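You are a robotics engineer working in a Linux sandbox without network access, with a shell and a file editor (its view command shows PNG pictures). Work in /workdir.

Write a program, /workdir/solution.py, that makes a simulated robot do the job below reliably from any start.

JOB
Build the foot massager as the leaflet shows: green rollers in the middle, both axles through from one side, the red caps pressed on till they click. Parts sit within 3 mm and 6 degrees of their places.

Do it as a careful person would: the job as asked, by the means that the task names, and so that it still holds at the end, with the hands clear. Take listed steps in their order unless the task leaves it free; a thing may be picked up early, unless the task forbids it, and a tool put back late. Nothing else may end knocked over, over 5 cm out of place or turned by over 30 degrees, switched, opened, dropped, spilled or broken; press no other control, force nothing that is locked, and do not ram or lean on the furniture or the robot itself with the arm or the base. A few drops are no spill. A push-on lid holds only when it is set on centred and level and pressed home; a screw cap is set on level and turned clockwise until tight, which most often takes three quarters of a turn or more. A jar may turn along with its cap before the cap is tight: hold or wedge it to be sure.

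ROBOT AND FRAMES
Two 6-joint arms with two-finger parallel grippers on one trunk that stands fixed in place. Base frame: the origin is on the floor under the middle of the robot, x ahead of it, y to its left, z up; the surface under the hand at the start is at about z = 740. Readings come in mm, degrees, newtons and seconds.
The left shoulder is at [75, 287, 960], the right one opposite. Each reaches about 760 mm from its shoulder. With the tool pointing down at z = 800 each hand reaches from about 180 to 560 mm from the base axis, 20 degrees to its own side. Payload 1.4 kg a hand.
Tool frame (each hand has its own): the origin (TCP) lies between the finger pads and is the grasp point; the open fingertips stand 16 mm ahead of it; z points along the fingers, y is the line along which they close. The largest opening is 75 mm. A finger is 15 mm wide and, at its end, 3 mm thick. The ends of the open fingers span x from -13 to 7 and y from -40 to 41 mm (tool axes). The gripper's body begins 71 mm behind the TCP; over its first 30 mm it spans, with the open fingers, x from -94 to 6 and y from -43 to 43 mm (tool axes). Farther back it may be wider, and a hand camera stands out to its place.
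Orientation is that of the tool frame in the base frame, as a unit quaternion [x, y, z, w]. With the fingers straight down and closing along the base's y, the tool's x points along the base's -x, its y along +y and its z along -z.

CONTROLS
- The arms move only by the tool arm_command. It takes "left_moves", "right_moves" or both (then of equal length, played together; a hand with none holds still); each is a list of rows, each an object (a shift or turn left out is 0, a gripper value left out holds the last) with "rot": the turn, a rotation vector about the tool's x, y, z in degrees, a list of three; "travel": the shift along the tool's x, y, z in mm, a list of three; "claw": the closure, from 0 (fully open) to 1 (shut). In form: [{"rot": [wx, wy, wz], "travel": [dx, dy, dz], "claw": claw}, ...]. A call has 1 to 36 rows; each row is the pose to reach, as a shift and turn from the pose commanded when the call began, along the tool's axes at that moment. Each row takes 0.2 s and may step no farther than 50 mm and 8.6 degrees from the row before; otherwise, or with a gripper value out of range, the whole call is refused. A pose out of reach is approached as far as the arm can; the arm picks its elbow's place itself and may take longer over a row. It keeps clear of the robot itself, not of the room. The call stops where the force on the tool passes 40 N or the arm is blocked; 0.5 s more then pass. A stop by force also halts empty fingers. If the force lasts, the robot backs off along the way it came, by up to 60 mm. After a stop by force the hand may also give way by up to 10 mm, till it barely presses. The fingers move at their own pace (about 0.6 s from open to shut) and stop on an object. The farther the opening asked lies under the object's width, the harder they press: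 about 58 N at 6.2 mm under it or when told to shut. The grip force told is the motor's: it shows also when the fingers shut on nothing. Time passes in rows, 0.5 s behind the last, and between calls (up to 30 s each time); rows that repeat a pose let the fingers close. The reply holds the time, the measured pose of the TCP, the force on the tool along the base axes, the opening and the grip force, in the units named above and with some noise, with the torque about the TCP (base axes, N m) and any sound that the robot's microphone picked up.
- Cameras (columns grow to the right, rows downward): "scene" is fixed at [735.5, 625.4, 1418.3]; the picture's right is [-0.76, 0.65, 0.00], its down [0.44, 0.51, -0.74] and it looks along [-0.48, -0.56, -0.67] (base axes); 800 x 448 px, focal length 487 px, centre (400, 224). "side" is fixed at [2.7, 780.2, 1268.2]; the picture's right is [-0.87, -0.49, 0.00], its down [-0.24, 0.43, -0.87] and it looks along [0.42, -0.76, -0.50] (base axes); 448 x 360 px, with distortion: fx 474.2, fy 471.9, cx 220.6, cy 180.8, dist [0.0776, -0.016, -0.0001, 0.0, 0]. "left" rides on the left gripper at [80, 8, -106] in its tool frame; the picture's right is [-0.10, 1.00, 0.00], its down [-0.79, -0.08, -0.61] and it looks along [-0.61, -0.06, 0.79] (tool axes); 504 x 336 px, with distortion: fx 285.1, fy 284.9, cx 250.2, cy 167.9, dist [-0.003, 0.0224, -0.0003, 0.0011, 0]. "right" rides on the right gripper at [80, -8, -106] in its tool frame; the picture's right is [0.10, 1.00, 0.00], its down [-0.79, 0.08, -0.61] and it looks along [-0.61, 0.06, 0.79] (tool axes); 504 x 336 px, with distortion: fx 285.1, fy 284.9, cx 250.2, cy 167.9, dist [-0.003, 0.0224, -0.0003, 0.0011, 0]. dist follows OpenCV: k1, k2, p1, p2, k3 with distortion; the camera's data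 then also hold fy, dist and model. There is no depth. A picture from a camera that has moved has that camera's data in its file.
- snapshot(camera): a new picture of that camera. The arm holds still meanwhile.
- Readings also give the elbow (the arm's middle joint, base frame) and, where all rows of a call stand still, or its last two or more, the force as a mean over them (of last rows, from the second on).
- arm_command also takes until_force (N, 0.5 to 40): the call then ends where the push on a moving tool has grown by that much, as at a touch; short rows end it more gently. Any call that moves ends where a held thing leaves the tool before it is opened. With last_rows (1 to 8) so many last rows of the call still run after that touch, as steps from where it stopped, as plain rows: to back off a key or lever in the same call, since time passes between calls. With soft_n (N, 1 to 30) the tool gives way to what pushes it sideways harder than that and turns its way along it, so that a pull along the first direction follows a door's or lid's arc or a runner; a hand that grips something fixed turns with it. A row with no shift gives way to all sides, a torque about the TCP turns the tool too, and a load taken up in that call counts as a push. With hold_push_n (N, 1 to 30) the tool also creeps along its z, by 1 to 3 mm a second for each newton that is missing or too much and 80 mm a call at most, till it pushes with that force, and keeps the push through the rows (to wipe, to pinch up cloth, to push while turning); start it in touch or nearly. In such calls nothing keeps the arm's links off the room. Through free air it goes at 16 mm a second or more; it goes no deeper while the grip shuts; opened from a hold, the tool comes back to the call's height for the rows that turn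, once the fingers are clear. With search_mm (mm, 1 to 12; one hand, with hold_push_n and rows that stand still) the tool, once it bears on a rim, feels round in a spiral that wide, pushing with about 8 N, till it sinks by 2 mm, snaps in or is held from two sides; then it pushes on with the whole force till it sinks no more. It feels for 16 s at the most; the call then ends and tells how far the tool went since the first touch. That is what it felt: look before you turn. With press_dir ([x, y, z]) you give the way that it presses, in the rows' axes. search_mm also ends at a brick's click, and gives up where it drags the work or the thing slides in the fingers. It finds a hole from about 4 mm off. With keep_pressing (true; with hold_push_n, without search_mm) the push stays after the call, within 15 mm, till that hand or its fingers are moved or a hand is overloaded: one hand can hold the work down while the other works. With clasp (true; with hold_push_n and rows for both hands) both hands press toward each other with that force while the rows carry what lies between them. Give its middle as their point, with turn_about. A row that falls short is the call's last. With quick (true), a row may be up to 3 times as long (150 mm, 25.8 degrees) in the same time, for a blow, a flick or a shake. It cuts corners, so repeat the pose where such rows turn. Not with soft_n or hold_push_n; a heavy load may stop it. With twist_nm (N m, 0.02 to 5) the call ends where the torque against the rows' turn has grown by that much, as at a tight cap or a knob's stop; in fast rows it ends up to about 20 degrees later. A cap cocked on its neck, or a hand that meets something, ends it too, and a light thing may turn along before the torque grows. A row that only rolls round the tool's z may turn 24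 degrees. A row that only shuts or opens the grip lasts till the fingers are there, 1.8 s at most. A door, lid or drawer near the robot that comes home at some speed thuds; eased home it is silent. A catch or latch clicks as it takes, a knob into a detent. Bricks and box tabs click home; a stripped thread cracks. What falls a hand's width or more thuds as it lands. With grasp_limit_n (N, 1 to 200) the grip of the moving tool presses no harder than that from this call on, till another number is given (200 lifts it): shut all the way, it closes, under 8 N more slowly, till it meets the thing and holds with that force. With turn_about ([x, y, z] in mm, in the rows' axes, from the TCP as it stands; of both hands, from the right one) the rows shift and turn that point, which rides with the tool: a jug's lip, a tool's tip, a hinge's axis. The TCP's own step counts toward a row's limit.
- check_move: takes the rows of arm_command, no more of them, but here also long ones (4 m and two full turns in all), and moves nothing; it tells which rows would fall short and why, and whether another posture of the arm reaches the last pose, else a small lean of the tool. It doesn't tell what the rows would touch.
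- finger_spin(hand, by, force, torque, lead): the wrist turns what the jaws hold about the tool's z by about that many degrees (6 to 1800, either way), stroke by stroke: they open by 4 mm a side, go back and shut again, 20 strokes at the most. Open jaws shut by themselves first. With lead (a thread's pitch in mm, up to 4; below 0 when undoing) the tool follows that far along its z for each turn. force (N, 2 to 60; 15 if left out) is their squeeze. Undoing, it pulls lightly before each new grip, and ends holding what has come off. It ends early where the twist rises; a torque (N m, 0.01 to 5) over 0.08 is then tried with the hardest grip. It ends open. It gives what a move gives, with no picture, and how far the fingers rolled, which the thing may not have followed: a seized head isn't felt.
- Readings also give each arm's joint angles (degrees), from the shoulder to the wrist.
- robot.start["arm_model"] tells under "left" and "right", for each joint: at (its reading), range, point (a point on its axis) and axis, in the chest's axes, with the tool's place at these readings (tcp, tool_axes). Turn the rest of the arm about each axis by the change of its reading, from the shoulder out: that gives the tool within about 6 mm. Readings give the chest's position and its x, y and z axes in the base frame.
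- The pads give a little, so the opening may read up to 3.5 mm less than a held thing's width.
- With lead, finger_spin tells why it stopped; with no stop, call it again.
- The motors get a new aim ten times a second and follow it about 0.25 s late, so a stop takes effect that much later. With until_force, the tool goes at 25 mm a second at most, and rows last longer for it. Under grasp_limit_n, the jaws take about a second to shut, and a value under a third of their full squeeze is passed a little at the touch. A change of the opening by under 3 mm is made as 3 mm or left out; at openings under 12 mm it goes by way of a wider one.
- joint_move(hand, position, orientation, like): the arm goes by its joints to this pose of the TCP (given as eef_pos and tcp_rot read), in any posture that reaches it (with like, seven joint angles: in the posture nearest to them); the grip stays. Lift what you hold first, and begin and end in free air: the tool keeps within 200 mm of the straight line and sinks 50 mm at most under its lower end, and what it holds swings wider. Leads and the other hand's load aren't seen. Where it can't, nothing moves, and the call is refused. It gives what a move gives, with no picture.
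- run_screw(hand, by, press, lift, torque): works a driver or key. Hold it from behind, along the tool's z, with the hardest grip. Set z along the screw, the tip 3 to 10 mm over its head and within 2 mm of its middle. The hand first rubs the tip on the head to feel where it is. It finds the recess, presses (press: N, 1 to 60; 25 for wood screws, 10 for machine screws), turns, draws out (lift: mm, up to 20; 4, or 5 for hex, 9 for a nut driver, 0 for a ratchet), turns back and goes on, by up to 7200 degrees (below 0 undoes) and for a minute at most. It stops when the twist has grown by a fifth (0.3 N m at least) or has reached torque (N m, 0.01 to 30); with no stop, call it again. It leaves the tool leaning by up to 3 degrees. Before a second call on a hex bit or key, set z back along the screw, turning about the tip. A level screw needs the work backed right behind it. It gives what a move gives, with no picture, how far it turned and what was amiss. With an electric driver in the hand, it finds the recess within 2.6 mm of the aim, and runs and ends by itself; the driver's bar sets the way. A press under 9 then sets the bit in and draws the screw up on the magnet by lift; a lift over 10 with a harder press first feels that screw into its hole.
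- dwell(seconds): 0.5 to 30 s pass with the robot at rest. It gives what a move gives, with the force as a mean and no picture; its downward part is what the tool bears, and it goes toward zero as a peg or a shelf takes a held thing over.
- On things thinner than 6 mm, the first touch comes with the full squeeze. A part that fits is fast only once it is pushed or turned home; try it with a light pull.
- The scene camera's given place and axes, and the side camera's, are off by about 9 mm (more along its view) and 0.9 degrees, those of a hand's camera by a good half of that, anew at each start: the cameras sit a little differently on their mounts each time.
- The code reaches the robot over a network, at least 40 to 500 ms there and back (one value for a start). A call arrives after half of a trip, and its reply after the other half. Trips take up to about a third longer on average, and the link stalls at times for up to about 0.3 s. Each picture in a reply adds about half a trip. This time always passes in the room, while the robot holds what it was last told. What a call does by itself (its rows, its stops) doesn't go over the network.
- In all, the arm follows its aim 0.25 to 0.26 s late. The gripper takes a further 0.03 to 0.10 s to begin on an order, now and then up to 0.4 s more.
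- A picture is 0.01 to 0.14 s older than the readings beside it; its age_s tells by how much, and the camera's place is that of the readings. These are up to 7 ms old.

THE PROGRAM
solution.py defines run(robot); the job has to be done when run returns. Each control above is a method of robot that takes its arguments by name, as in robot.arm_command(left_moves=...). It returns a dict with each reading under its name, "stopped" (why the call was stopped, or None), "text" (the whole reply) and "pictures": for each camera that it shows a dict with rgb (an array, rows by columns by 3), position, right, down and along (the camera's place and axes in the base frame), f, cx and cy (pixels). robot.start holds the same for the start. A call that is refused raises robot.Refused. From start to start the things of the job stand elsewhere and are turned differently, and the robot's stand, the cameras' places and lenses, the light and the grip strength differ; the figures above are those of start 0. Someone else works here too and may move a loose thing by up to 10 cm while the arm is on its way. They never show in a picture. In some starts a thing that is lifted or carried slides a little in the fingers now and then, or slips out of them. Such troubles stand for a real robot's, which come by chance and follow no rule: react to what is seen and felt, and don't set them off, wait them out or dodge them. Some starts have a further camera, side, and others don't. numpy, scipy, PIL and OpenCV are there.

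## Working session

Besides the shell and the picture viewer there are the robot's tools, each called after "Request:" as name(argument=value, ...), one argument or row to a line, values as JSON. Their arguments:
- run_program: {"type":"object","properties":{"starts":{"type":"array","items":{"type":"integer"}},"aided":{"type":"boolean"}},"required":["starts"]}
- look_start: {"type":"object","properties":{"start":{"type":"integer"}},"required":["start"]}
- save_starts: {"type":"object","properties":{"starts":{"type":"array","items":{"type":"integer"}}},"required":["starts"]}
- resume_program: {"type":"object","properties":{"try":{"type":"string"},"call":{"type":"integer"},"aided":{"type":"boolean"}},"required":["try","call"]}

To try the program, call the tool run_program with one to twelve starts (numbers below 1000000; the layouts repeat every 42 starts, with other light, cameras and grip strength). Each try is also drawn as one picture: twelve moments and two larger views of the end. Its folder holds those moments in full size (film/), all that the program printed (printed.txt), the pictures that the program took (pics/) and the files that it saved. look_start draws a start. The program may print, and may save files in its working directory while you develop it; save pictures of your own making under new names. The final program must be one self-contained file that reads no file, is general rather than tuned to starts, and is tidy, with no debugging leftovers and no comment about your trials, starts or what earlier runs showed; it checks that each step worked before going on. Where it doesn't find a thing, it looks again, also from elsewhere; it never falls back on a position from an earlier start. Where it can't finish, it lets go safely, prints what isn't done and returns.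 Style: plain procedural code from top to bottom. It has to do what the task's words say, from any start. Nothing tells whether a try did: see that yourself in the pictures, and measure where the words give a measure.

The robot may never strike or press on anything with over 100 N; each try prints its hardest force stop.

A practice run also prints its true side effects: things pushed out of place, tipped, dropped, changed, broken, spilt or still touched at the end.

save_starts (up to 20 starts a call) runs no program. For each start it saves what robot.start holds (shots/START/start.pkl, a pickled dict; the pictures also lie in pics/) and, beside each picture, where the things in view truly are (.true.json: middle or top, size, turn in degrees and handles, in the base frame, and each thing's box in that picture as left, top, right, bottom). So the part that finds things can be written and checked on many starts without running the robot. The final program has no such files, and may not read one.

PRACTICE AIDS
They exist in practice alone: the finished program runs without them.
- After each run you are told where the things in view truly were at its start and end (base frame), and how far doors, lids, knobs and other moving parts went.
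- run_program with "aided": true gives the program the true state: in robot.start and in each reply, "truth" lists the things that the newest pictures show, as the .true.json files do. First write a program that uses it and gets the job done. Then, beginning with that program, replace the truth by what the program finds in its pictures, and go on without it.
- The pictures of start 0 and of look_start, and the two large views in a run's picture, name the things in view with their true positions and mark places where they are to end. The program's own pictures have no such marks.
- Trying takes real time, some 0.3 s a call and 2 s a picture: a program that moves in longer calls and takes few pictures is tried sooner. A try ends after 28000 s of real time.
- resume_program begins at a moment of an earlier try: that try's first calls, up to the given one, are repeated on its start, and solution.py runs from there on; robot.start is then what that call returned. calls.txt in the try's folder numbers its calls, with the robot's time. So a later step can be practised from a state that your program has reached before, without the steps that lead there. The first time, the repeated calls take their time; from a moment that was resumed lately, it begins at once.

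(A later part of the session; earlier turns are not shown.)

```bash
cd /workdir; cat src/a_geom.py src/b_shapes.py src/c_vision.py
```

```text
"""Assemble the foot massager with two soft arms, guided by the hand cameras.

Lengths are in mm and angles in degrees. Poses are 4x4 matrices in the base frame, and
every part has its axis along its own x.
"""
import itertools

import cv2
import numpy as np
from numpy.linalg import inv, norm
from scipy import ndimage
from scipy.spatial import ConvexHull
from scipy.spatial.transform import Rotation

HANDS = ("left", "right")
SIDE = {"left": 1, "right": -1}
OTHER = {"left": "right", "right": "left"}
JOINTS = [0, 1, 3, 4, 5, 6]
RAD = np.pi / 180

arms = {}       # per hand: model, readings, commanded pose and calibration
world = {}      # the robot and what is known of the table and the things on it


class Mishap(Exception):
    """A step went wrong."""


# ---------------------------------------------------------------- poses

def pose(rotation=np.eye(3), position=(0, 0, 0)):
    m = np.eye(4)
    m[:3, :3] = rotation
    m[:3, 3] = position
    return m


def shift(x=0.0, y=0.0, z=0.0):
    return pose(position=(x, y, z))


def turn(x=0.0, y=0.0, z=0.0):
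    return pose(cv2.Rodrigues(np.array([x, y, z], float) * RAD)[0])


def to_pose(step):
    """Pose from a shift and a rotation vector."""
    return pose(turn(*step[3:])[:3, :3], step[:3])


def to_step(m):
    return np.r_[m[:3, 3], Rotation.from_matrix(m[:3, :3]).as_rotvec(degrees=True)]


def apply(m, points):
    return np.asarray(points, float) @ m[:3, :3].T + m[:3, 3]


def flat(x, y, z, yaw):
    return shift(x, y, z) @ turn(z=yaw)


def yaw_of(m):
    return np.arctan2(m[1, 0], m[0, 0]) / RAD


def wrap(angle, period=360):
    return (angle + period / 2) % period - period / 2


def between(a, b, share):
    step = to_step(inv(a) @ b)
    return a @ to_pose(step * share)


def gap_between(a, b):
    """Distance and angle from one pose to another."""
    step = to_step(inv(a) @ b)
    return norm(step[:3]), norm(step[3:])


def level(m):
    """The pose turned about its own x until its y is horizontal and its z points up."""
    across = np.cross((0, 0, 1), m[:3, 0])
    if norm(across) < 0.1:
        return m
    across /= norm(across)
    return pose(np.column_stack([m[:3, 0], across, np.cross(m[:3, 0], across)]), m[:3, 3])


def downward(heading=0.0, pitch=0.0, lean=0.0):
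    """Fingers down, camera looking along heading; pitch tips the fingers that way."""
    return turn(z=heading) @ turn(x=lean) @ turn(y=-pitch) @ turn(y=180)


# ---------------------------------------------------------------- kinematics

BACKLASH = 0.16     # of the first joint, either way


def cross_matrix(v):
    return np.array([[0, -v[2], v[1]], [v[2], 0, -v[0]], [-v[1], v[0], 0]])


def set_up_arm(hand, start):
    model = start["arm_model"][hand]
    chest = np.array(start["chest position"], float)
    axes = np.array(model["axis"], float)[JOINTS]
    axes /= norm(axes, axis=1, keepdims=True)
    points = np.array(model["point"], float)[JOINTS] + chest
    twists = np.zeros((6, 4, 4))
    for twist, axis, point in zip(twists, axes, points):
        twist[:3, :3] = cross_matrix(axis)
        twist[:3, 3] = np.cross(point, axis)
    home = pose(Rotation.from_matrix(np.array(model["tool_axes"]).T).as_matrix(),
                np.array(model["tcp"]) + chest)
    arms[hand] = dict(axes=axes, points=points, twists=twists, squares=twists @ twists, home=home,
                      at=np.array(model["at"], float)[JOINTS],
                      limits=np.array(model["range"], float)[JOINTS],
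                      mount=inv(home) @ given_camera(start["pictures"][hand]), command=home,
                      zero=np.zeros(6), mount_error=np.zeros(6), base_error=np.zeros(6), base=np.eye(4),
                      droop=np.zeros(6), play=np.zeros(6), claw=0.0, held=None, parked=False)
    arms[hand].update(q=arms[hand]["at"].copy(), aim=arms[hand]["at"].copy())


def given_camera(picture):
    axes = np.array([picture["right"], picture["down"], picture["along"]], float).T
    return pose(Rotation.from_matrix(axes).as_matrix(), picture["position"])


def chain(hand, q, base=np.eye(4)):
    """Tool pose at the joint angles q, with each joint's axis and a point on it."""
    arm = arms[hand]
    angle = ((q - arm["at"]) * RAD)[:, None, None]
    links = np.eye(4) + np.sin(angle) * arm["twists"] + (1 - np.cos(angle)) * arm["squares"]
    links[0] = base @ links[0]
    for i in range(1, 6):
        links[i] = links[i - 1] @ links[i]
    axes = np.einsum("nij,nj->ni", links[:, :3, :3], arm["axes"])
    points = np.einsum("nij,nj->ni", links[:, :3, :3], arm["points"]) + links[:, :3, 3]
    return links[5] @ arm["home"], axes, points


def forward(hand, q):
    return chain(hand, q)[0]


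def jacobian(axes, points, at):
    """Shift of the point `at` and turn, per degree of each joint."""
    return np.vstack([np.cross(axes, at - points).T * RAD, axes.T])


def inverse(hand, goal, seed):
    """Joint angles near seed that give the pose, or None."""
    q = np.array(seed, float)
    for _ in range(25):
        now, axes, points = chain(hand, q)
        error = np.r_[goal[:3, 3] - now[:3, 3],
                      cv2.Rodrigues(goal[:3, :3] @ now[:3, :3].T)[0].ravel() / RAD]
        if abs(error).max() < 0.01:
            return q
        step = np.linalg.lstsq(jacobian(axes, points, now[:3, 3]), error, rcond=1e-5)[0]
        q += step / max(1, abs(step).max() / 25)
    return None


def joints_for(hand, goal, seed=None):
    """Joint readings at which the tool truly has this pose, or None if out of reach."""
    arm = arms[hand]
    goal = inv(arm["base"]) @ goal
    if seed is None:
        way = goal[:3, 3] - arm["points"][0]
        swing = np.arctan2(way[1], way[0]) / RAD
        heading = np.arctan2(-goal[0, 1], goal[1, 1]) / RAD
        seed = np.array([swing * arm["axes"][0, 2], 35, 90, 55, 90,
                         wrap(heading - swing) * np.sign(arm["axes"][5, 2])])
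    q = inverse(hand, goal, seed + arm["zero"])
    if q is None or joint_room(hand, q - arm["zero"]) < 2.5:
        return None
    return q - arm["zero"]


def joint_room(hand, q):
    """Degrees to the nearest joint stop or to a stretched elbow."""
    limits = arms[hand]["limits"]
    return min((q - limits[:, 0]).min(), (limits[:, 1] - q).min(), q[2] - 40)


def tool(hand, q=None):
    """Where the tool truly is."""
    arm = arms[hand]
    return arm["base"] @ forward(hand, (arm["q"] if q is None else q) + arm["zero"])


def mount(hand):
    return arms[hand]["mount"] @ to_pose(arms[hand]["mount_error"])


def note(reply):
    """Keep the readings of a reply."""
    for hand in HANDS:
        arm = arms[hand]
        q = np.array(reply[hand + "_joint angles"], float)[JOINTS]
        now, axes, points = chain(hand, q)
        q += np.linalg.pinv(jacobian(axes, points, now[:3, 3])[:3]) @ (reply[hand + "_eef_pos"] - now[:3, 3])
        arm["play"][0] = np.clip(arm["q"][0] - q[0], -BACKLASH, BACKLASH)
        arm["q"] = q + arm["play"]
        arm["gap"] = reply[hand + "_finger_gap"]
    return reply


# ---------------------------------------------------------------- shapes

DARK, TABLE, GREY, WOOD, BROWN, RED, GREEN = range(7)

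TABLE_Z = 740.0
CHEEK_IN, CHEEK_OUT, CHEEK_TOP = 62.0, 76.0, 54.0    # the frame, from its middle on the table
ROW, BORE = 33.0, 36.0                               # the axle holes, sideways and upward
ROLLER_RADIUS, ROLLER_LENGTH = 22.0, 39.0
KNOB = 11.0                                          # radius of a cap and of an axle's head
CAP_LENGTH = 21.0
HEAD_LENGTH, SHAFT_LENGTH = 20.0, 168.0              # an axle's origin is under its head


def solid(points):
    """A convex body as its corners and its face planes."""
    hull = ConvexHull(np.array(points, float))
    return hull.points[hull.vertices], np.unique(hull.equations.round(4), axis=0)


def box(xs, ys, zs):
    return solid(list(itertools.product(xs, ys, zs)))


def lathe(*profile):
    """A convex body turned about x from pairs of x and radius."""
    angles = np.arange(0, 360, 15) * RAD
    return solid([(x, r * np.cos(a), r * np.sin(a)) for x, r in profile for a in angles])


def cheek(side):
    profile = ((68.6, 3.0), (68.6, 39.8), (65.1, 47.9), (55.7, 52.7))
    ball = [1.3 * np.array(way) / norm(way) for way in itertools.product((-1, 0, 1), repeat=3) if any(way)]
    return solid([np.array([side * x, s * y, z]) + way for x in (CHEEK_IN + 1.3, CHEEK_OUT - 1.3)
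                  for y, z in profile for s in (1, -1) for way in ball])


def make_shape(solids, inside, outside, rough):
    """Convex bodies with the colours within and around them and the scatter of their edges in pixels."""
    return dict(solids=solids, inside=inside, outside=outside, rough=rough)


FLOOR = box((-CHEEK_IN, CHEEK_IN), (-68.2, 68.2), (3.8, 7.4))
SLATS = solid([(x, s * y, z) for x in (-CHEEK_IN, CHEEK_IN) for s in (1, -1) for y, z in ((52, 21.4), (55, 17))])
FRAME = make_shape([cheek(1), cheek(-1), FLOOR, SLATS], [WOOD], [TABLE], 0.4)
CHEEKS = dict(FRAME, solids=FRAME["solids"][:2])

FINGER_WAIST = [(5.4, 7.5, -11.5), (5.4, 1.2, -11.5), (-42.2, 1.7, -24.5)]
FINGER = [solid(FINGER_WAIST + [(-7.0, -0.2, 14.2), (4.2, 0.3, 16.5), (5.2, 2.7, 16.0)]),
          solid(FINGER_WAIST + [(5.7, 22.2, -47.3), (7, 24, -67), (5.5, 2.5, -67), (-80, 4, -67)])]
PALM = make_shape([box((-94, 7), (-62, 62), (-130, -63))], [], [], 0)

SHAPES = {
    "brown": make_shape([lathe((-19.4, 19), (-16, 20.6), (16, 20.6), (19.4, 19))],
                        [BROWN], [TABLE, GREY, WOOD, RED, GREEN], 1.2),
    "green": make_shape([lathe((-19.4, 19.8), (-15, 20.5), (15, 20.5), (19.4, 19.8))],
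                        [GREEN], [TABLE, GREY, WOOD, BROWN, RED], 1.0),
    "cap": make_shape([lathe((-10.2, 8.2), (-7.7, 10.7), (10.2, 10.7))], [RED], [TABLE, GREY, WOOD, BROWN, GREEN], 0.5),
    "axle": make_shape([lathe((-HEAD_LENGTH, 8.2), (-17.5, 10.7), (0, 10.7)),
                        lathe((0, 3.4), (SHAFT_LENGTH - 7, 3.4), (SHAFT_LENGTH, 1.3))],
                       [GREY, DARK], [TABLE, WOOD, BROWN, RED, GREEN], 0.9)}


def fingers(gap):
    """Both fingers at an opening, in the tool's frame."""
    solids = [solid((corners + [0, gap / 2, 0]) * [1, s, 1]) for corners, _ in FINGER for s in (1, -1)]
    return make_shape(solids, [GREY, DARK], [TABLE, WOOD, BROWN, RED, GREEN], 0.4)


def hand_points(gap):
    """Points on the fingers, the palm and the camera, in the tool's frame."""
    points = []
    for z in (16, 12, 6, 0, -7, -14, -22, -32, -44, -56):
        slant = np.interp(z, [-67, -24.5, 14.2, 16], [-80, -42, -7, -3])
        thick = np.interp(z, [-67, -47, -11.5, 16], [24, 22, 7.5, 3])
        points += [(x, s * (gap / 2 + y), z) for x in np.linspace(slant, 5.5, 5) for y in (0, thick) for s in (1, -1)]
    points += itertools.product((-94, -44, 7), (-62, 0, 62), (-63, -130))
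    points += itertools.product((65, 108), (-32, 32), (-135, -90))
    return np.array(points, float)


# ---------------------------------------------------------------- pictures

def prepare(hand, given):
    """Balance a picture on the blue of the table and sort its pixels by colour."""
    arm = arms[hand]
    rgb = np.asarray(given["rgb"], np.float32)
    smooth = cv2.GaussianBlur(rgb, (0, 0), 0.9) + 2
    red, blue = np.log(smooth[..., 0] / smooth[..., 1]), np.log(smooth[..., 2] / smooth[..., 1])
    lit = smooth[..., 1] > 45
    if "cast" in arm:
        table = lit & (np.hypot(red - arm["cast"][0], blue - arm["cast"][1]) < 0.08)
    else:
        table = lit & (blue - red > np.percentile((blue - red)[lit], 96) - 0.1)
    if "cast" not in arm or table.mean() > 0.15:
        found = np.array([np.median(red[table]), np.median(blue[table]), np.median(smooth[..., 1][table])])
        arm["cast"] = 0.7 * arm.get("cast", found) + 0.3 * found
    red_cast, blue_cast = arm["cast"][0] + 0.19, arm["cast"][1] - 0.18
    red, blue = red - red_cast, blue - blue_cast
    label = np.full(red.shape, GREY, np.uint8)
    label[(blue - red > 0.2) & (blue > 0.05)] = TABLE
    label[(red - blue > 0.3) & (red > 0.05)] = WOOD
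    label[(red > 0.12 - 0.52 * blue) & (red > 0.24) & (blue < -0.05)] = BROWN
    label[red > 0.58 - 0.25 * blue] = RED
    label[(red < -0.16) & (blue < -0.22)] = GREEN
    label[smooth.max(axis=2) < 18] = DARK
    q = inverse(hand, given_camera(given) @ inv(arm["mount"]), arm["q"])
    return aim(dict(hand=hand, label=label, q=arm["q"] if q is None else q + arm["play"],
                    fingers=fingers(arm["gap"]),
                    rgb=rgb * np.exp([-red_cast, 0, -blue_cast]).astype(np.float32),
                    light=smooth[..., 1] / np.float32(arm["cast"][2]),
                    focus=np.array([given["f"], given.get("fy", given["f"])]),
                    centre=np.array([given["cx"], given["cy"]]), dist=np.array(given.get("dist", np.zeros(5)))))


def aim(view):
    """Work out from the present calibration where a picture was taken."""
    view["tool"] = tool(view["hand"], view["q"])
    view["camera"] = view["tool"] @ mount(view["hand"])
    view["eye"] = inv(view["camera"])
    return view


def mask_gripper(view):
    """Mark the hand's own fingers, whose glossy faces mirror the table."""
    own = area(view, view["tool"], view["fingers"]) | area(view, view["tool"], PALM)
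    view["label"][(cv2.erode(own, np.ones((3, 3), np.uint8)) > 0) & (view["label"] == TABLE)] = GREY
    view["gripper"] = cv2.dilate(own, np.ones((9, 9), np.uint8)) > 0
    return view


def snap(hand):
    return mask_gripper(prepare(hand, world["robot"].snapshot(camera=hand)["pictures"][hand]))


def pixels(view, points):
    points = apply(view["eye"], points)
    depth = np.maximum(points[..., 2], 5.0)
    x, y = points[..., 0] / depth, points[..., 1] / depth
    k1, k2, p1, p2, k3 = view["dist"]
    r = np.minimum(x * x + y * y, 1.5)
    scale = 1 + r * (k1 + r * (k2 + r * k3))
    return np.stack([x * scale + 2 * p1 * x * y + p2 * (r + 2 * x * x),
                     y * scale + p1 * (r + 2 * y * y) + 2 * p2 * x * y], -1) * view["focus"] + view["centre"]


def lookup(image, uv, outside=0):
    """Values of an image at the nearest pixels."""
    column, row = np.round(uv[..., 0]).astype(int), np.round(uv[..., 1]).astype(int)
    inside = (column >= 0) & (column < image.shape[1]) & (row >= 0) & (row < image.shape[0])
    return np.where(inside, image[row * inside, column * inside], outside)


def area(view, place, shape):
    """The pixels that a shape covers."""
    covered = np.zeros(view["label"].shape, np.uint8)
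    for corners, _ in shape["solids"]:
        uv = np.round(np.clip(pixels(view, apply(place, corners)), -9999, 9999)).astype(np.int32)
        cv2.fillConvexPoly(covered, cv2.convexHull(uv), 1)
    return covered


def hidden(view, points, blockers):
    """Which points lie behind one of the posed shapes."""
    behind = np.zeros(len(points), bool)
    for place, shape in blockers:
        origin = apply(inv(place), view["camera"][:3, 3])
        rays = apply(inv(place), points) - origin
        for _, planes in shape["solids"]:
            rate = rays @ planes[:, :3].T + 1e-9
            crossing = (1.2 - planes[:, :3] @ origin - planes[:, 3]) / rate
            behind |= np.where(rate < 0, crossing, 0).max(1) < np.where(rate > 0, crossing, 1).min(1)
    return behind


# ---------------------------------------------------------------- fitting outlines

NUDGES = np.array([to_pose(0.01 * row) for row in np.vstack([np.zeros(6), np.eye(6)])])
VIEW_ERROR = np.diag(np.square([0.7, 0.7, 0.7, 0.15, 0.15, 0.15]))


def outline(view, place, shape, blockers=()):
    """The visible points of a shape's outline, in its own frame, with their normals in the picture."""
    hulls = []
    for corners, _ in shape["solids"]:
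        uv = pixels(view, apply(place, corners))
        order = cv2.convexHull(uv.astype(np.float32), returnPoints=False)[:, 0]
        edge = np.roll(uv[order], -1, 0) - uv[order]
        length = np.maximum(norm(edge, axis=1), 1e-6)
        hulls.append((corners[order], uv[order], length, edge[:, ::-1] * [1, -1] / length[:, None]))
    points, normals = [], []
    for i, (corners, _, length, normal) in enumerate(hulls):
        ends = np.cumsum(length)
        along = np.arange(0, ends[-1], max(3.0, ends[-1] / 400))
        k = np.searchsorted(ends, along)
        share = ((ends[k] - along) / length[k])[:, None]
        point = corners[k] * share + np.roll(corners, -1, 0)[k] * (1 - share)
        beyond = pixels(view, apply(place, point)) + 2 * normal[k]
        keep = np.ones(len(k), bool)
        for j, (_, uv, _, out) in enumerate(hulls):
            if j != i:
                keep &= (beyond @ out.T - (uv * out).sum(1)).max(1) > 1
        points.append(point[keep])
        normals.append(normal[k][keep])
    points, normals = np.concatenate(points), np.concatenate(normals)
    placed = apply(place, points)
    keep = ~hidden(view, placed, blockers) & (lookup(view["light"], pixels(view, placed)) > 0)
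    return points[keep], normals[keep]


def find_edges(view, uv, normals, shape, reach):
    """Along each normal, the offset of the nearest change from an inside to an outside colour."""
    steps = np.arange(-reach - 4, reach + 4.1, 0.5)
    lines = (uv[:, None] + steps[:, None] * normals[:, None]).astype(np.float32)
    label = lookup(view["label"], lines, 255)
    count = len(steps) - 16
    within, without = np.isin(label, shape["inside"]), np.isin(label, shape["outside"])
    votes = np.minimum(sum(within[:, i:i + count].astype(int) for i in range(1, 6)),
                       sum(without[:, i:i + count].astype(int) for i in range(11, 16)))
    sharp = sum(within[:, i:i + count].astype(int) + without[:, 16 - i:16 - i + count] for i in range(1, 8))
    score = np.where(votes >= 4, sharp - 4 * abs(steps[8:-8]) / reach, -9)
    best = score.argmax(1)
    rows = np.arange(len(uv))
    colour = cv2.remap(view["rgb"], lines[..., 0], lines[..., 1], cv2.INTER_LINEAR)
    window = colour[rows[:, None], best[:, None] + np.arange(2, 15)]
    window = window - 0.85 * window.mean(2, keepdims=True)
    first, last = window[:, :2].mean(1, keepdims=True), window[:, -2:].mean(1, keepdims=True)
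    share = ((window - last) * (first - last)).sum(2) / (((first - last) ** 2).sum(2) + 1e-6)
    offset = steps[best + 3] - 0.25 + 0.5 * np.clip(share[:, 1:-1], -0.2, 1.2).sum(1)
    return np.where(score[rows, best] > -9, offset, np.nan)


def clearance(points, bodies):
    """Roughly the least distance from these points to the posed shapes."""
    least = 50.0
    for place, shape in bodies:
        local = apply(inv(place), points)
        for corners, planes in shape["solids"]:
            near = local[((local > corners.min(0) - least) & (local < corners.max(0) + least)).all(1)]
            least = (near @ planes[:, :3].T + planes[:, 3]).max(1).min(initial=max(least, 0))
            if least <= 0:
                return 0.0
    return least


def gripper_of(view):
    return [(view["tool"], view["fingers"]), (view["tool"], PALM)]


def fit(view, place, shape, spread, reaches, blockers=None):
    """Move a shape until its outline lies on the picture's edges.

    spread says how far it may move along and about its own axes, reaches how many pixels away
    edges are sought in each round. Gives the pose, the number of outline points that lie on an
    edge, their share beside those that the colours contradict and the pose's information matrix.
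    """
    blockers = gripper_of(view) if blockers is None else blockers
    prior, stiff = place, np.diag(1 / np.square(spread))
    for reach in reaches:
        points, normals = outline(view, place, shape, blockers)
        uv = pixels(view, apply(place, points))
        offset = find_edges(view, uv, normals, shape, reach) if len(points) else np.array([])
        seen = ~np.isnan(offset)
        wrong = (np.isin(lookup(view["label"], uv - 3 * normals), shape["outside"])
                 | np.isin(lookup(view["label"], uv + 4 * normals), shape["inside"]))
        if seen.sum() < 6:
            return dict(place=prior, agree=0, share=0.0, information=np.zeros((6, 6)))
        points, normals = points[seen], normals[seen]
        target = (uv[seen] * normals).sum(1) + offset[seen]
        scale = max(shape["rough"], reach / 5)
        for _ in range(4):
            nudged = place @ NUDGES
            now = (pixels(view, points @ nudged[:, :3, :3].transpose(0, 2, 1) + nudged[:, None, :3, 3]) * normals).sum(2)
            slope, error = (now[1:] - now[0]) / 0.01, target - now[0]
            weight = 1 / (1 + (error / scale) ** 2) / (2.5 * scale) ** 2
            information = (slope * weight) @ slope.T
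            pull = slope @ (error * weight) - stiff @ to_step(inv(prior) @ place)
            place = place @ to_pose(np.linalg.solve(information + stiff, pull))
    near = abs(error) < 2 * scale
    wrong[seen] = ~near
    return dict(place=place, agree=near.sum(), share=near.sum() / (near.sum() + wrong.sum()), information=information)


def fuse(place, spread, fits):
    """Join fits that began at the same pose, allowing for an error in each camera's place."""
    stiff = np.diag(1 / np.square(spread))
    total, pull = stiff.copy(), np.zeros(6)
    for found in fits:
        soften = inv(np.eye(6) + found["information"] @ VIEW_ERROR)
        total += soften @ found["information"]
        pull += soften @ (found["information"] + stiff) @ to_step(inv(place) @ found["place"])
    return place @ to_pose(np.linalg.solve(total, pull))


def slide(view, place, shape, reach):
    """Shift a shape, at its height, to where it covers its own colour best. Also gives a score."""
    body = area(view, place, shape)
    if body.sum() < 20:
        return place, -np.inf
    rim = cv2.dilate(body, np.ones((11, 11), np.uint8)) - body
    x, y, width, height = cv2.boundingRect(body + rim)
    own = (np.isin(view["label"], shape["inside"]) & ~view["gripper"]).astype(np.float32)
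    foreign = (np.isin(view["label"], shape["outside"]) & ~view["gripper"]).astype(np.float32)
    score = 0
    for image, stencil in ((0.5 * own - foreign, body), (0.5 * (foreign - own), rim)):
        image = np.pad(image, reach)[y:y + height + 2 * reach, x:x + width + 2 * reach]
        score = score + cv2.matchTemplate(image, stencil[y:y + height, x:x + width].astype(np.float32), cv2.TM_CCORR)
    row, column = np.unravel_index(score.argmax(), score.shape)
    ray = apply(view["eye"], place[:3, 3])
    ray[:2] += (np.array([column, row]) - reach) / view["focus"] * ray[2]
    ray = view["camera"][:3, :3] @ ray
    origin = view["camera"][:3, 3]
    return pose(place[:3, :3], origin + ray * (place[2, 3] - origin[2]) / ray[2]), score.max() / body.sum()
```

```bash
cd /workdir; cat src/d_calibration.py src/f_survey.py src/g_parts.py
```

```text
# ---------------------------------------------------------------- calibration

ZERO_SPREAD = np.array([1.0, 1.0, 1.0, 3.0, 3.0, 3.0])
MOUNT_SPREAD = np.array([3.5, 3.5, 6.5, 0.35, 0.35, 0.35])
BASE_SPREAD = np.array([7.0, 7.0, 3.0, 0.4, 0.5, 0.01])


def sight_fingers(view):
    """Find from the fingers' outline how the camera sits on its hand."""
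    arm = arms[view["hand"]]
    found = fit(view, view["tool"], view["fingers"], [5, 5, 5, 0.5, 0.5, 0.5], [30, 20, 12, 8, 5, 3, 3, 2],
                [(view["tool"] @ shift(z=11), PALM)])
    if found["agree"] >= 60:
        arm["mount_error"] = to_step(inv(arm["mount"]) @ inv(found["place"]) @ view["camera"])
        world["sightings"].append(dict(view=view, stand=None, seen=view["eye"] @ found["place"],
                                       information=found["information"]))
    return mask_gripper(aim(view))


def sight_frame(view, found):
    """Keep a fit of the frame for the calibration."""
    soften = inv(np.eye(6) + found["information"] @ VIEW_ERROR)
    world["sightings"].append(dict(view=view, stand=len(world["stands"]) - 1, seen=view["eye"] @ found["place"],
                                   information=soften @ found["information"]))


def on_table(x, y, yaw):
    return flat(x, y, TABLE_Z, yaw)


def calibrate():
    """Solve for each arm's joint zeros, camera mount and base, and for the places where the frame stood."""
    stands = world["stands"]
    keys = ("zero", "mount_error", "base_error")
    spread = np.r_[np.tile(np.r_[ZERO_SPREAD, MOUNT_SPREAD, BASE_SPREAD], 2), np.full(3 * len(stands), 1e3)]
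    for _ in range(4):
        total = np.diag(spread ** -2.0)
        pull = -np.concatenate([arms[hand][key] for hand in HANDS for key in keys] + [np.zeros(3)] * len(stands))
        pull /= spread ** 2
        for sighting in world["sightings"]:
            view, stand = sighting["view"], sighting["stand"]
            arm, first = arms[view["hand"]], 18 * HANDS.index(view["hand"])
            now, axes, points = chain(view["hand"], view["q"] + arm["zero"], arm["base"])
            camera = now @ mount(view["hand"])
            seen = camera @ sighting["seen"]
            slope = np.zeros((6, len(spread)))
            slope[:3, first + 6:first + 9] = camera[:3, :3]
            slope[:, first + 9:first + 12] = jacobian(camera[:3, :3].T, camera[:3, 3], seen[:3, 3])
            if stand is not None:
                slope[:, first:first + 6] = jacobian(axes, points, seen[:3, 3])
                slope[:3, first + 12:first + 15] = np.eye(3)
                slope[:, first + 15:first + 18] = jacobian(np.eye(3), points[0], seen[:3, 3])
                slope[[0, 1, 5], 36 + 3 * stand + np.arange(3)] = -1
            slope = np.kron(np.eye(2), seen[:3, :3].T) @ slope
            error = to_step(inv(seen) @ (now if stand is None else on_table(*stands[stand])))
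            sighting["misfit"] = error @ sighting["information"] @ error
            weight = sighting["information"] / (1 + sighting["misfit"] / 40)
            total += slope.T @ weight @ slope
            pull += slope.T @ weight @ error
        step = np.linalg.solve(total, pull)
        for arm, parts in zip(map(arms.get, HANDS), step[:36].reshape(2, 3, 6)):
            for key, part in zip(keys, parts):
                arm[key] += part
            arm["base"] = shift(*arm["points"][0]) @ to_pose(arm["base_error"]) @ shift(*-arm["points"][0])
        for stand, part in zip(stands, step[36:].reshape(-1, 3)):
            stand += part
    for view in world["views"]:
        aim(view)
    world["frame"] = on_table(*stands[-1])


# ---------------------------------------------------------------- the frame's place

def fit_frame(view, place):
    found = fit(view, place, FRAME, [20, 20, 20, 4, 4, 4], [10, 8, 6, 4, 3, 2, 2])
    level = found["place"][2, 2] > np.cos(10 * RAD) and abs(found["place"][2, 3] - TABLE_Z) < 35
    found["score"] = found["agree"] * found["share"] if level and found["agree"] > 45 and found["share"] > 0.68 else 0
    return found


def spot_frame(view):
    """The best fit of the frame anywhere in a picture."""
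    wood = seen_from_above(view, TABLE_Z + 30) == WOOD
    density = cv2.blur(wood.astype(np.float32), (27, 27))
    guesses = []
    for x, y in peaks(density, 0.35, 70)[:5]:
        tried = [slide(view, on_table(x, y, yaw), FRAME, 35) for yaw in range(0, 180, 12)]
        guesses += sorted(tried, key=lambda each: -each[1])[:3]
    fits = [fit_frame(view, place) for place, _ in sorted(guesses, key=lambda each: -each[1])[:7]]
    return max(fits, key=lambda found: found["score"], default=dict(score=0))


def add_stand(place):
    world["stands"].append(np.array([place[0, 3], place[1, 3], yaw_of(place)]))
    world["frame"] = on_table(*world["stands"][-1])


def take_in_frame(view):
    """Find the frame in a picture, where it was or anywhere else, and calibrate with it.

    The picture's camera is then put where it saw the frame from, for measuring what lies near that.
    """
    expected = world["frame"]
    found = fit_frame(view, expected)
    if found["score"] < 100:
        found = max(found, fit_frame(view, slide(view, expected, FRAME, 50)[0]), key=lambda each: each["score"])
    if not found["score"]:
        found = spot_frame(view)
    if not found["score"]:
        say("frame not in view"); show(view, [(expected, FRAME)], "noframe")  #D
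        return False
    if (inv(expected) @ found["place"])[0, 0] < 0:
        flip = np.diag([-1, -1, 1, -1, -1, 1])
        found.update(place=found["place"] @ turn(z=180), information=flip @ found["information"] @ flip)
    trained = sum(sighting["view"]["hand"] == view["hand"] for sighting in world["sightings"]) > 4
    distance, angle = gap_between(expected, found["place"])
    say("frame seen", view["hand"], found["agree"], found["share"], to_step(inv(expected) @ found["place"]))  #D
    if distance > (9 if trained else 60) or angle > (3 if trained else 12):
        add_stand(found["place"])
    sight_frame(view, found)
    calibrate()
    anchor(view, fit(aim(view), world["frame"], FRAME, [2, 2, 1.5, 0.4, 0.4, 0.5], [6, 4, 3, 2])["place"])
    return True


def anchor(view, seen):
    """Move a picture's camera so that the frame, seen at this pose, comes to its known place."""
    for key in ("tool", "camera"):
        view[key] = world["frame"] @ inv(seen) @ view[key]
    view["eye"] = inv(view["camera"])


def study_frame(hand, count):
    """Look at the frame from all round, which calibrates the arm near it."""
    park(OTHER[hand])
    for i, swerve in enumerate(np.linspace(-95, 95, count)):
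        middle = apply(world["frame"], (0, 0, 25))
        view = look(hand, middle, bearing(hand, middle) + swerve, (15, 42)[i % 2], (310, 280)[i % 2])
        if view:
            world["views"].append(view)
            take_in_frame(view)


# ---------------------------------------------------------------- a map of the table

CELL = 4.0
MAP_CORNER = np.array([100.0, -600.0])
GRID = np.stack(np.meshgrid(np.arange(100, 860, CELL), np.arange(-600, 700, CELL), indexing="ij"), -1)
UNSEEN = 255


def on_map(layer, points, outside=0):
    return lookup(layer, ((np.asarray(points)[..., :2] - MAP_CORNER) / CELL)[..., ::-1], outside)


def seen_from_above(view, height):
    """The picture's colours laid on the map, as if everything were at this height."""
    points = np.dstack([GRID, np.full(GRID.shape[:2], height)])
    label = lookup(np.where(view["gripper"], UNSEEN, view["label"]), pixels(view, points), UNSEEN)
    return np.where(norm(points - view["camera"][:3, 3], axis=2) < 560, label, UNSEEN)


def peaks(layer, least, apart):
    """The places of a map's highest values, the best first."""
    layer, found = layer.copy(), []
    while layer.max() > least and len(found) < 12:
        found.append(GRID[np.unravel_index(layer.argmax(), layer.shape)])
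        layer[norm(GRID - found[-1], axis=2) < apart] = least
    return found


def distance_to(cells):
    return ndimage.distance_transform_edt(~cells) * CELL - CELL / 2


def map_table(doubt):
    """Maps of the distance to the bare table's end, to the tray and rack, and to the leaflet."""
    labels = []
    for view in world["views"]:
        frame = cv2.dilate(area(view, world["frame"], FRAME), np.ones((9, 9), np.uint8)) > 0
        labels.append(seen_from_above(dict(view, gripper=view["gripper"] | frame), TABLE_Z))
    labels = np.array(labels)
    seen = (labels != UNSEEN).sum(0)
    bare = (labels == TABLE).sum(0) > seen / 4
    bare |= (seen == 0) & (norm(GRID - world["frame"][:2, 3], axis=2) < 140)
    bare = ndimage.binary_opening(bare, np.ones((3, 3)))
    paper = cv2.blur(np.isin(labels, (GREY, DARK)).sum(0) / np.maximum(seen, 1) * ~bare, (13, 13)) > 0.5
    paper = ndimage.binary_dilation(paper & (np.cumsum(bare, 0) > 15), iterations=3) & ~bare
    behind = np.cumsum(paper, 0) > 0
    wooden = np.isin(labels, (WOOD, BROWN, RED, GREEN)).sum(0) > seen / 2
    world["room"] = distance_to(~bare | behind)
    world["stock"] = distance_to(ndimage.binary_opening(wooden & ~bare & ~behind, np.ones((2, 2))))
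    world["leaflet"] = distance_to(behind) - doubt


def clear_of_leaflet(points):
    """The leaflet leans away from the robot, so there is more room higher up."""
    if "leaflet" not in world:
        return True
    height = points[:, 2:] - TABLE_Z
    room = on_map(world["leaflet"], points - height * [0.4, 0, 0], 99)
    return bool(((room > 10) | (height[:, 0] > 285)).all())


def survey(hand):
    """Pictures of this hand's half of the table."""
    park(OTHER[hand])
    side = SIDE[hand]
    spots = [(290, 340, 22, 0), (290, 90, 22, 0), (440, 90, 24, 0), (440, 330, 24, 0),
             (590, 330, 40, 0), (590, 90, 40, 0)]
    views = [look(hand, (x, side * y + 50, TABLE_Z), heading, tilt, 350) for x, y, tilt, heading in spots]
    views = [view for view in views if view]
    world["views"] += views
    return views


def find_frame(views):
    found, view = max(((spot_frame(view), view) for view in views), key=lambda each: each[0]["score"])
    say("spotted", found["score"], found.get("place", np.eye(4))[:3, 3])  #D
    if found["score"]:
        add_stand(found["place"])
        sight_frame(view, found)
        calibrate()
    return found["score"] > 0


# ---------------------------------------------------------------- finding the parts

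COLOUR = {"brown": BROWN, "green": GREEN, "cap": RED, "axle": DARK}
RADIUS = {"brown": ROLLER_RADIUS, "green": ROLLER_RADIUS, "cap": KNOB, "axle": KNOB}
LOOSE = [8, 8, 5, 0.01, 5, 12]        # how far a part may be from a first guess


def place_of(part):
    return world["frame"] @ part["seat"] if "seat" in part else part["place"]


def middle_of(part):
    """The middle of a part, or of an axle's head."""
    return apply(place_of(part), (-HEAD_LENGTH / 2 * (part["kind"] == "axle"), 0, 0))


def things(but=None):
    """The frame and the parts that aren't in a hand, as posed shapes."""
    parts = [(place_of(part), SHAPES[part["kind"]]) for part in world["parts"] if part is not but]
    return [(world["frame"], FRAME)] + parts


def shows(view, point):
    uv = pixels(view, point)
    return lookup(~view["gripper"], uv, False) and norm(point - view["camera"][:3, 3]) < 480


def fit_part(views, place, kind, spread, blockers, rounds=([8, 6, 4], [4, 3, 2])):
    """Fit a part in several pictures at once."""
    shape = SHAPES[kind]
    for reaches in rounds:
        fits = [fit(view, place, shape, spread, reaches, gripper_of(view) + blockers) for view in views]
        place = fuse(place, spread, [found for found in fits if found["share"] > 0.4])
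    agree = sum(found["agree"] for found in fits)
    share = sum(found["agree"] * found["share"] for found in fits) / max(agree, 1)
    return dict(kind=kind, place=place, agree=agree, share=share,
                sure=sum(found["agree"] >= 12 and found["share"] > 0.55 for found in fits))


def spots_of(views, kind):
    """Points at which the pictures agree on a patch of the part's colour and size."""
    height, size = TABLE_Z + RADIUS[kind] + 7, RADIUS[kind] / CELL
    if kind == "axle":
        views = [dict(view, label=np.where((view["label"] == GREY) & (view["light"] < 0.6), DARK, view["label"]))
                 for view in views]
    labels = np.array([seen_from_above(view, height) for view in views])
    share = (labels == COLOUR[kind]).sum(0) / ((labels != UNSEEN).sum(0) + 0.3)
    patches = cv2.GaussianBlur(share, (0, 0), 0.5 * size) - 0.9 * cv2.GaussianBlur(share, (0, 0), 1.5 * size)
    patches[(world["leaflet"] < 5) | (distance_to(world["room"] > 0) > (20 if kind == "axle" else 120))] = 0
    return [np.r_[spot, height] for spot in peaks(patches, 0.15, 1.6 * RADIUS[kind])]


def shaft_directions(views, head):
    """The two likeliest directions of a shaft from this head."""
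    yaws = np.arange(0, 360, 1.5)
    line = [(x, y, 0) for y in (0, 10, -10) for x in range(20, 170, 5)]
    points = np.array([apply(flat(*head, yaw), line) for yaw in yaws])
    score = np.zeros(len(yaws))
    for view in views:
        steel = np.isin(view["label"], (GREY, DARK)) & ~view["gripper"]
        steel = lookup(cv2.dilate(steel.astype(np.uint8), np.ones((3, 3))), pixels(view, points)).reshape(len(yaws), 3, -1)
        score += (steel[:, 0] * (1 - steel[:, 1:].mean(1))).sum(1)
    best = yaws[score.argmax()]
    return best, yaws[np.where(abs(wrap(yaws - best)) > 6, score, -1).argmax()]


def hollow(view, face):
    """Whether the end face of a cap, which looks along this pose's x, has a hole in it."""
    circle = np.array([(0, np.cos(a), np.sin(a)) for a in np.arange(0, 360, 30) * RAD])
    middle, rim = (np.median(lookup(view["rgb"][..., 0], pixels(view, apply(face, radius * circle))))
                   for radius in (1.5, 7))
    say("   hollow", middle, rim)  #D
    return middle < 0.7 * rim


def identify(views, kind, spot):
    """The pose of a part near this point, however it lies, or None."""
    views = sorted((view for view in views if shows(view, spot)), key=lambda view: norm(spot - view["camera"][:3, 3]))
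    views = [view for view in views if view["hand"] == views[0]["hand"]]
    if not views:
        return None
    if kind == "axle":
        guesses = [flat(*spot, yaw) @ shift(x=HEAD_LENGTH / 2) for yaw in shaft_directions(views[:3], spot)]
    else:
        guesses = [flat(*spot, yaw) for yaw in range(0, 180, 30)] + [shift(*spot) @ turn(y=-90)]
    best = max((fit_part(views[:3], guess, kind, LOOSE, things()[:1]) for guess in guesses),
               key=lambda found: found["agree"] * found["share"] ** 2)
    place = best["place"]
    say("   identify", kind, spot, len(views), best["agree"], best["share"], best["sure"], place[:3, 3], place[:3, 0] * 10)  #D
    if best["sure"] < min(2, len(views)) or not -10 < place[2, 3] - TABLE_Z - RADIUS[kind] < 60:
        return None
    if kind == "cap" and place[1, 0] < 0:
        place = place @ turn(z=180)
    if kind != "axle" and abs(place[2, 0]) < np.sin(10 * RAD):
        place = flat(*place[:3, 3], yaw_of(place))
    return level(place)


def register(views, kind):
    """Note the loose parts of a kind that these pictures show, in place of those thought to be there."""
    world["parts"] = [part for part in world["parts"] if part["kind"] != kind or "seat" in part
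                      or sum(shows(view, part["place"][:3, 3]) for view in views) < 2]

    def new(point):
        return all(norm(point - middle_of(part)) > 1.5 * RADIUS[kind] for part in world["parts"] if part["kind"] == kind)

    for spot in spots_of(views, kind):
        part = dict(kind=kind, place=identify(views, kind, spot) if new(spot) else None)
        if part["place"] is not None and new(middle_of(part)):
            world["parts"].append(part)
```

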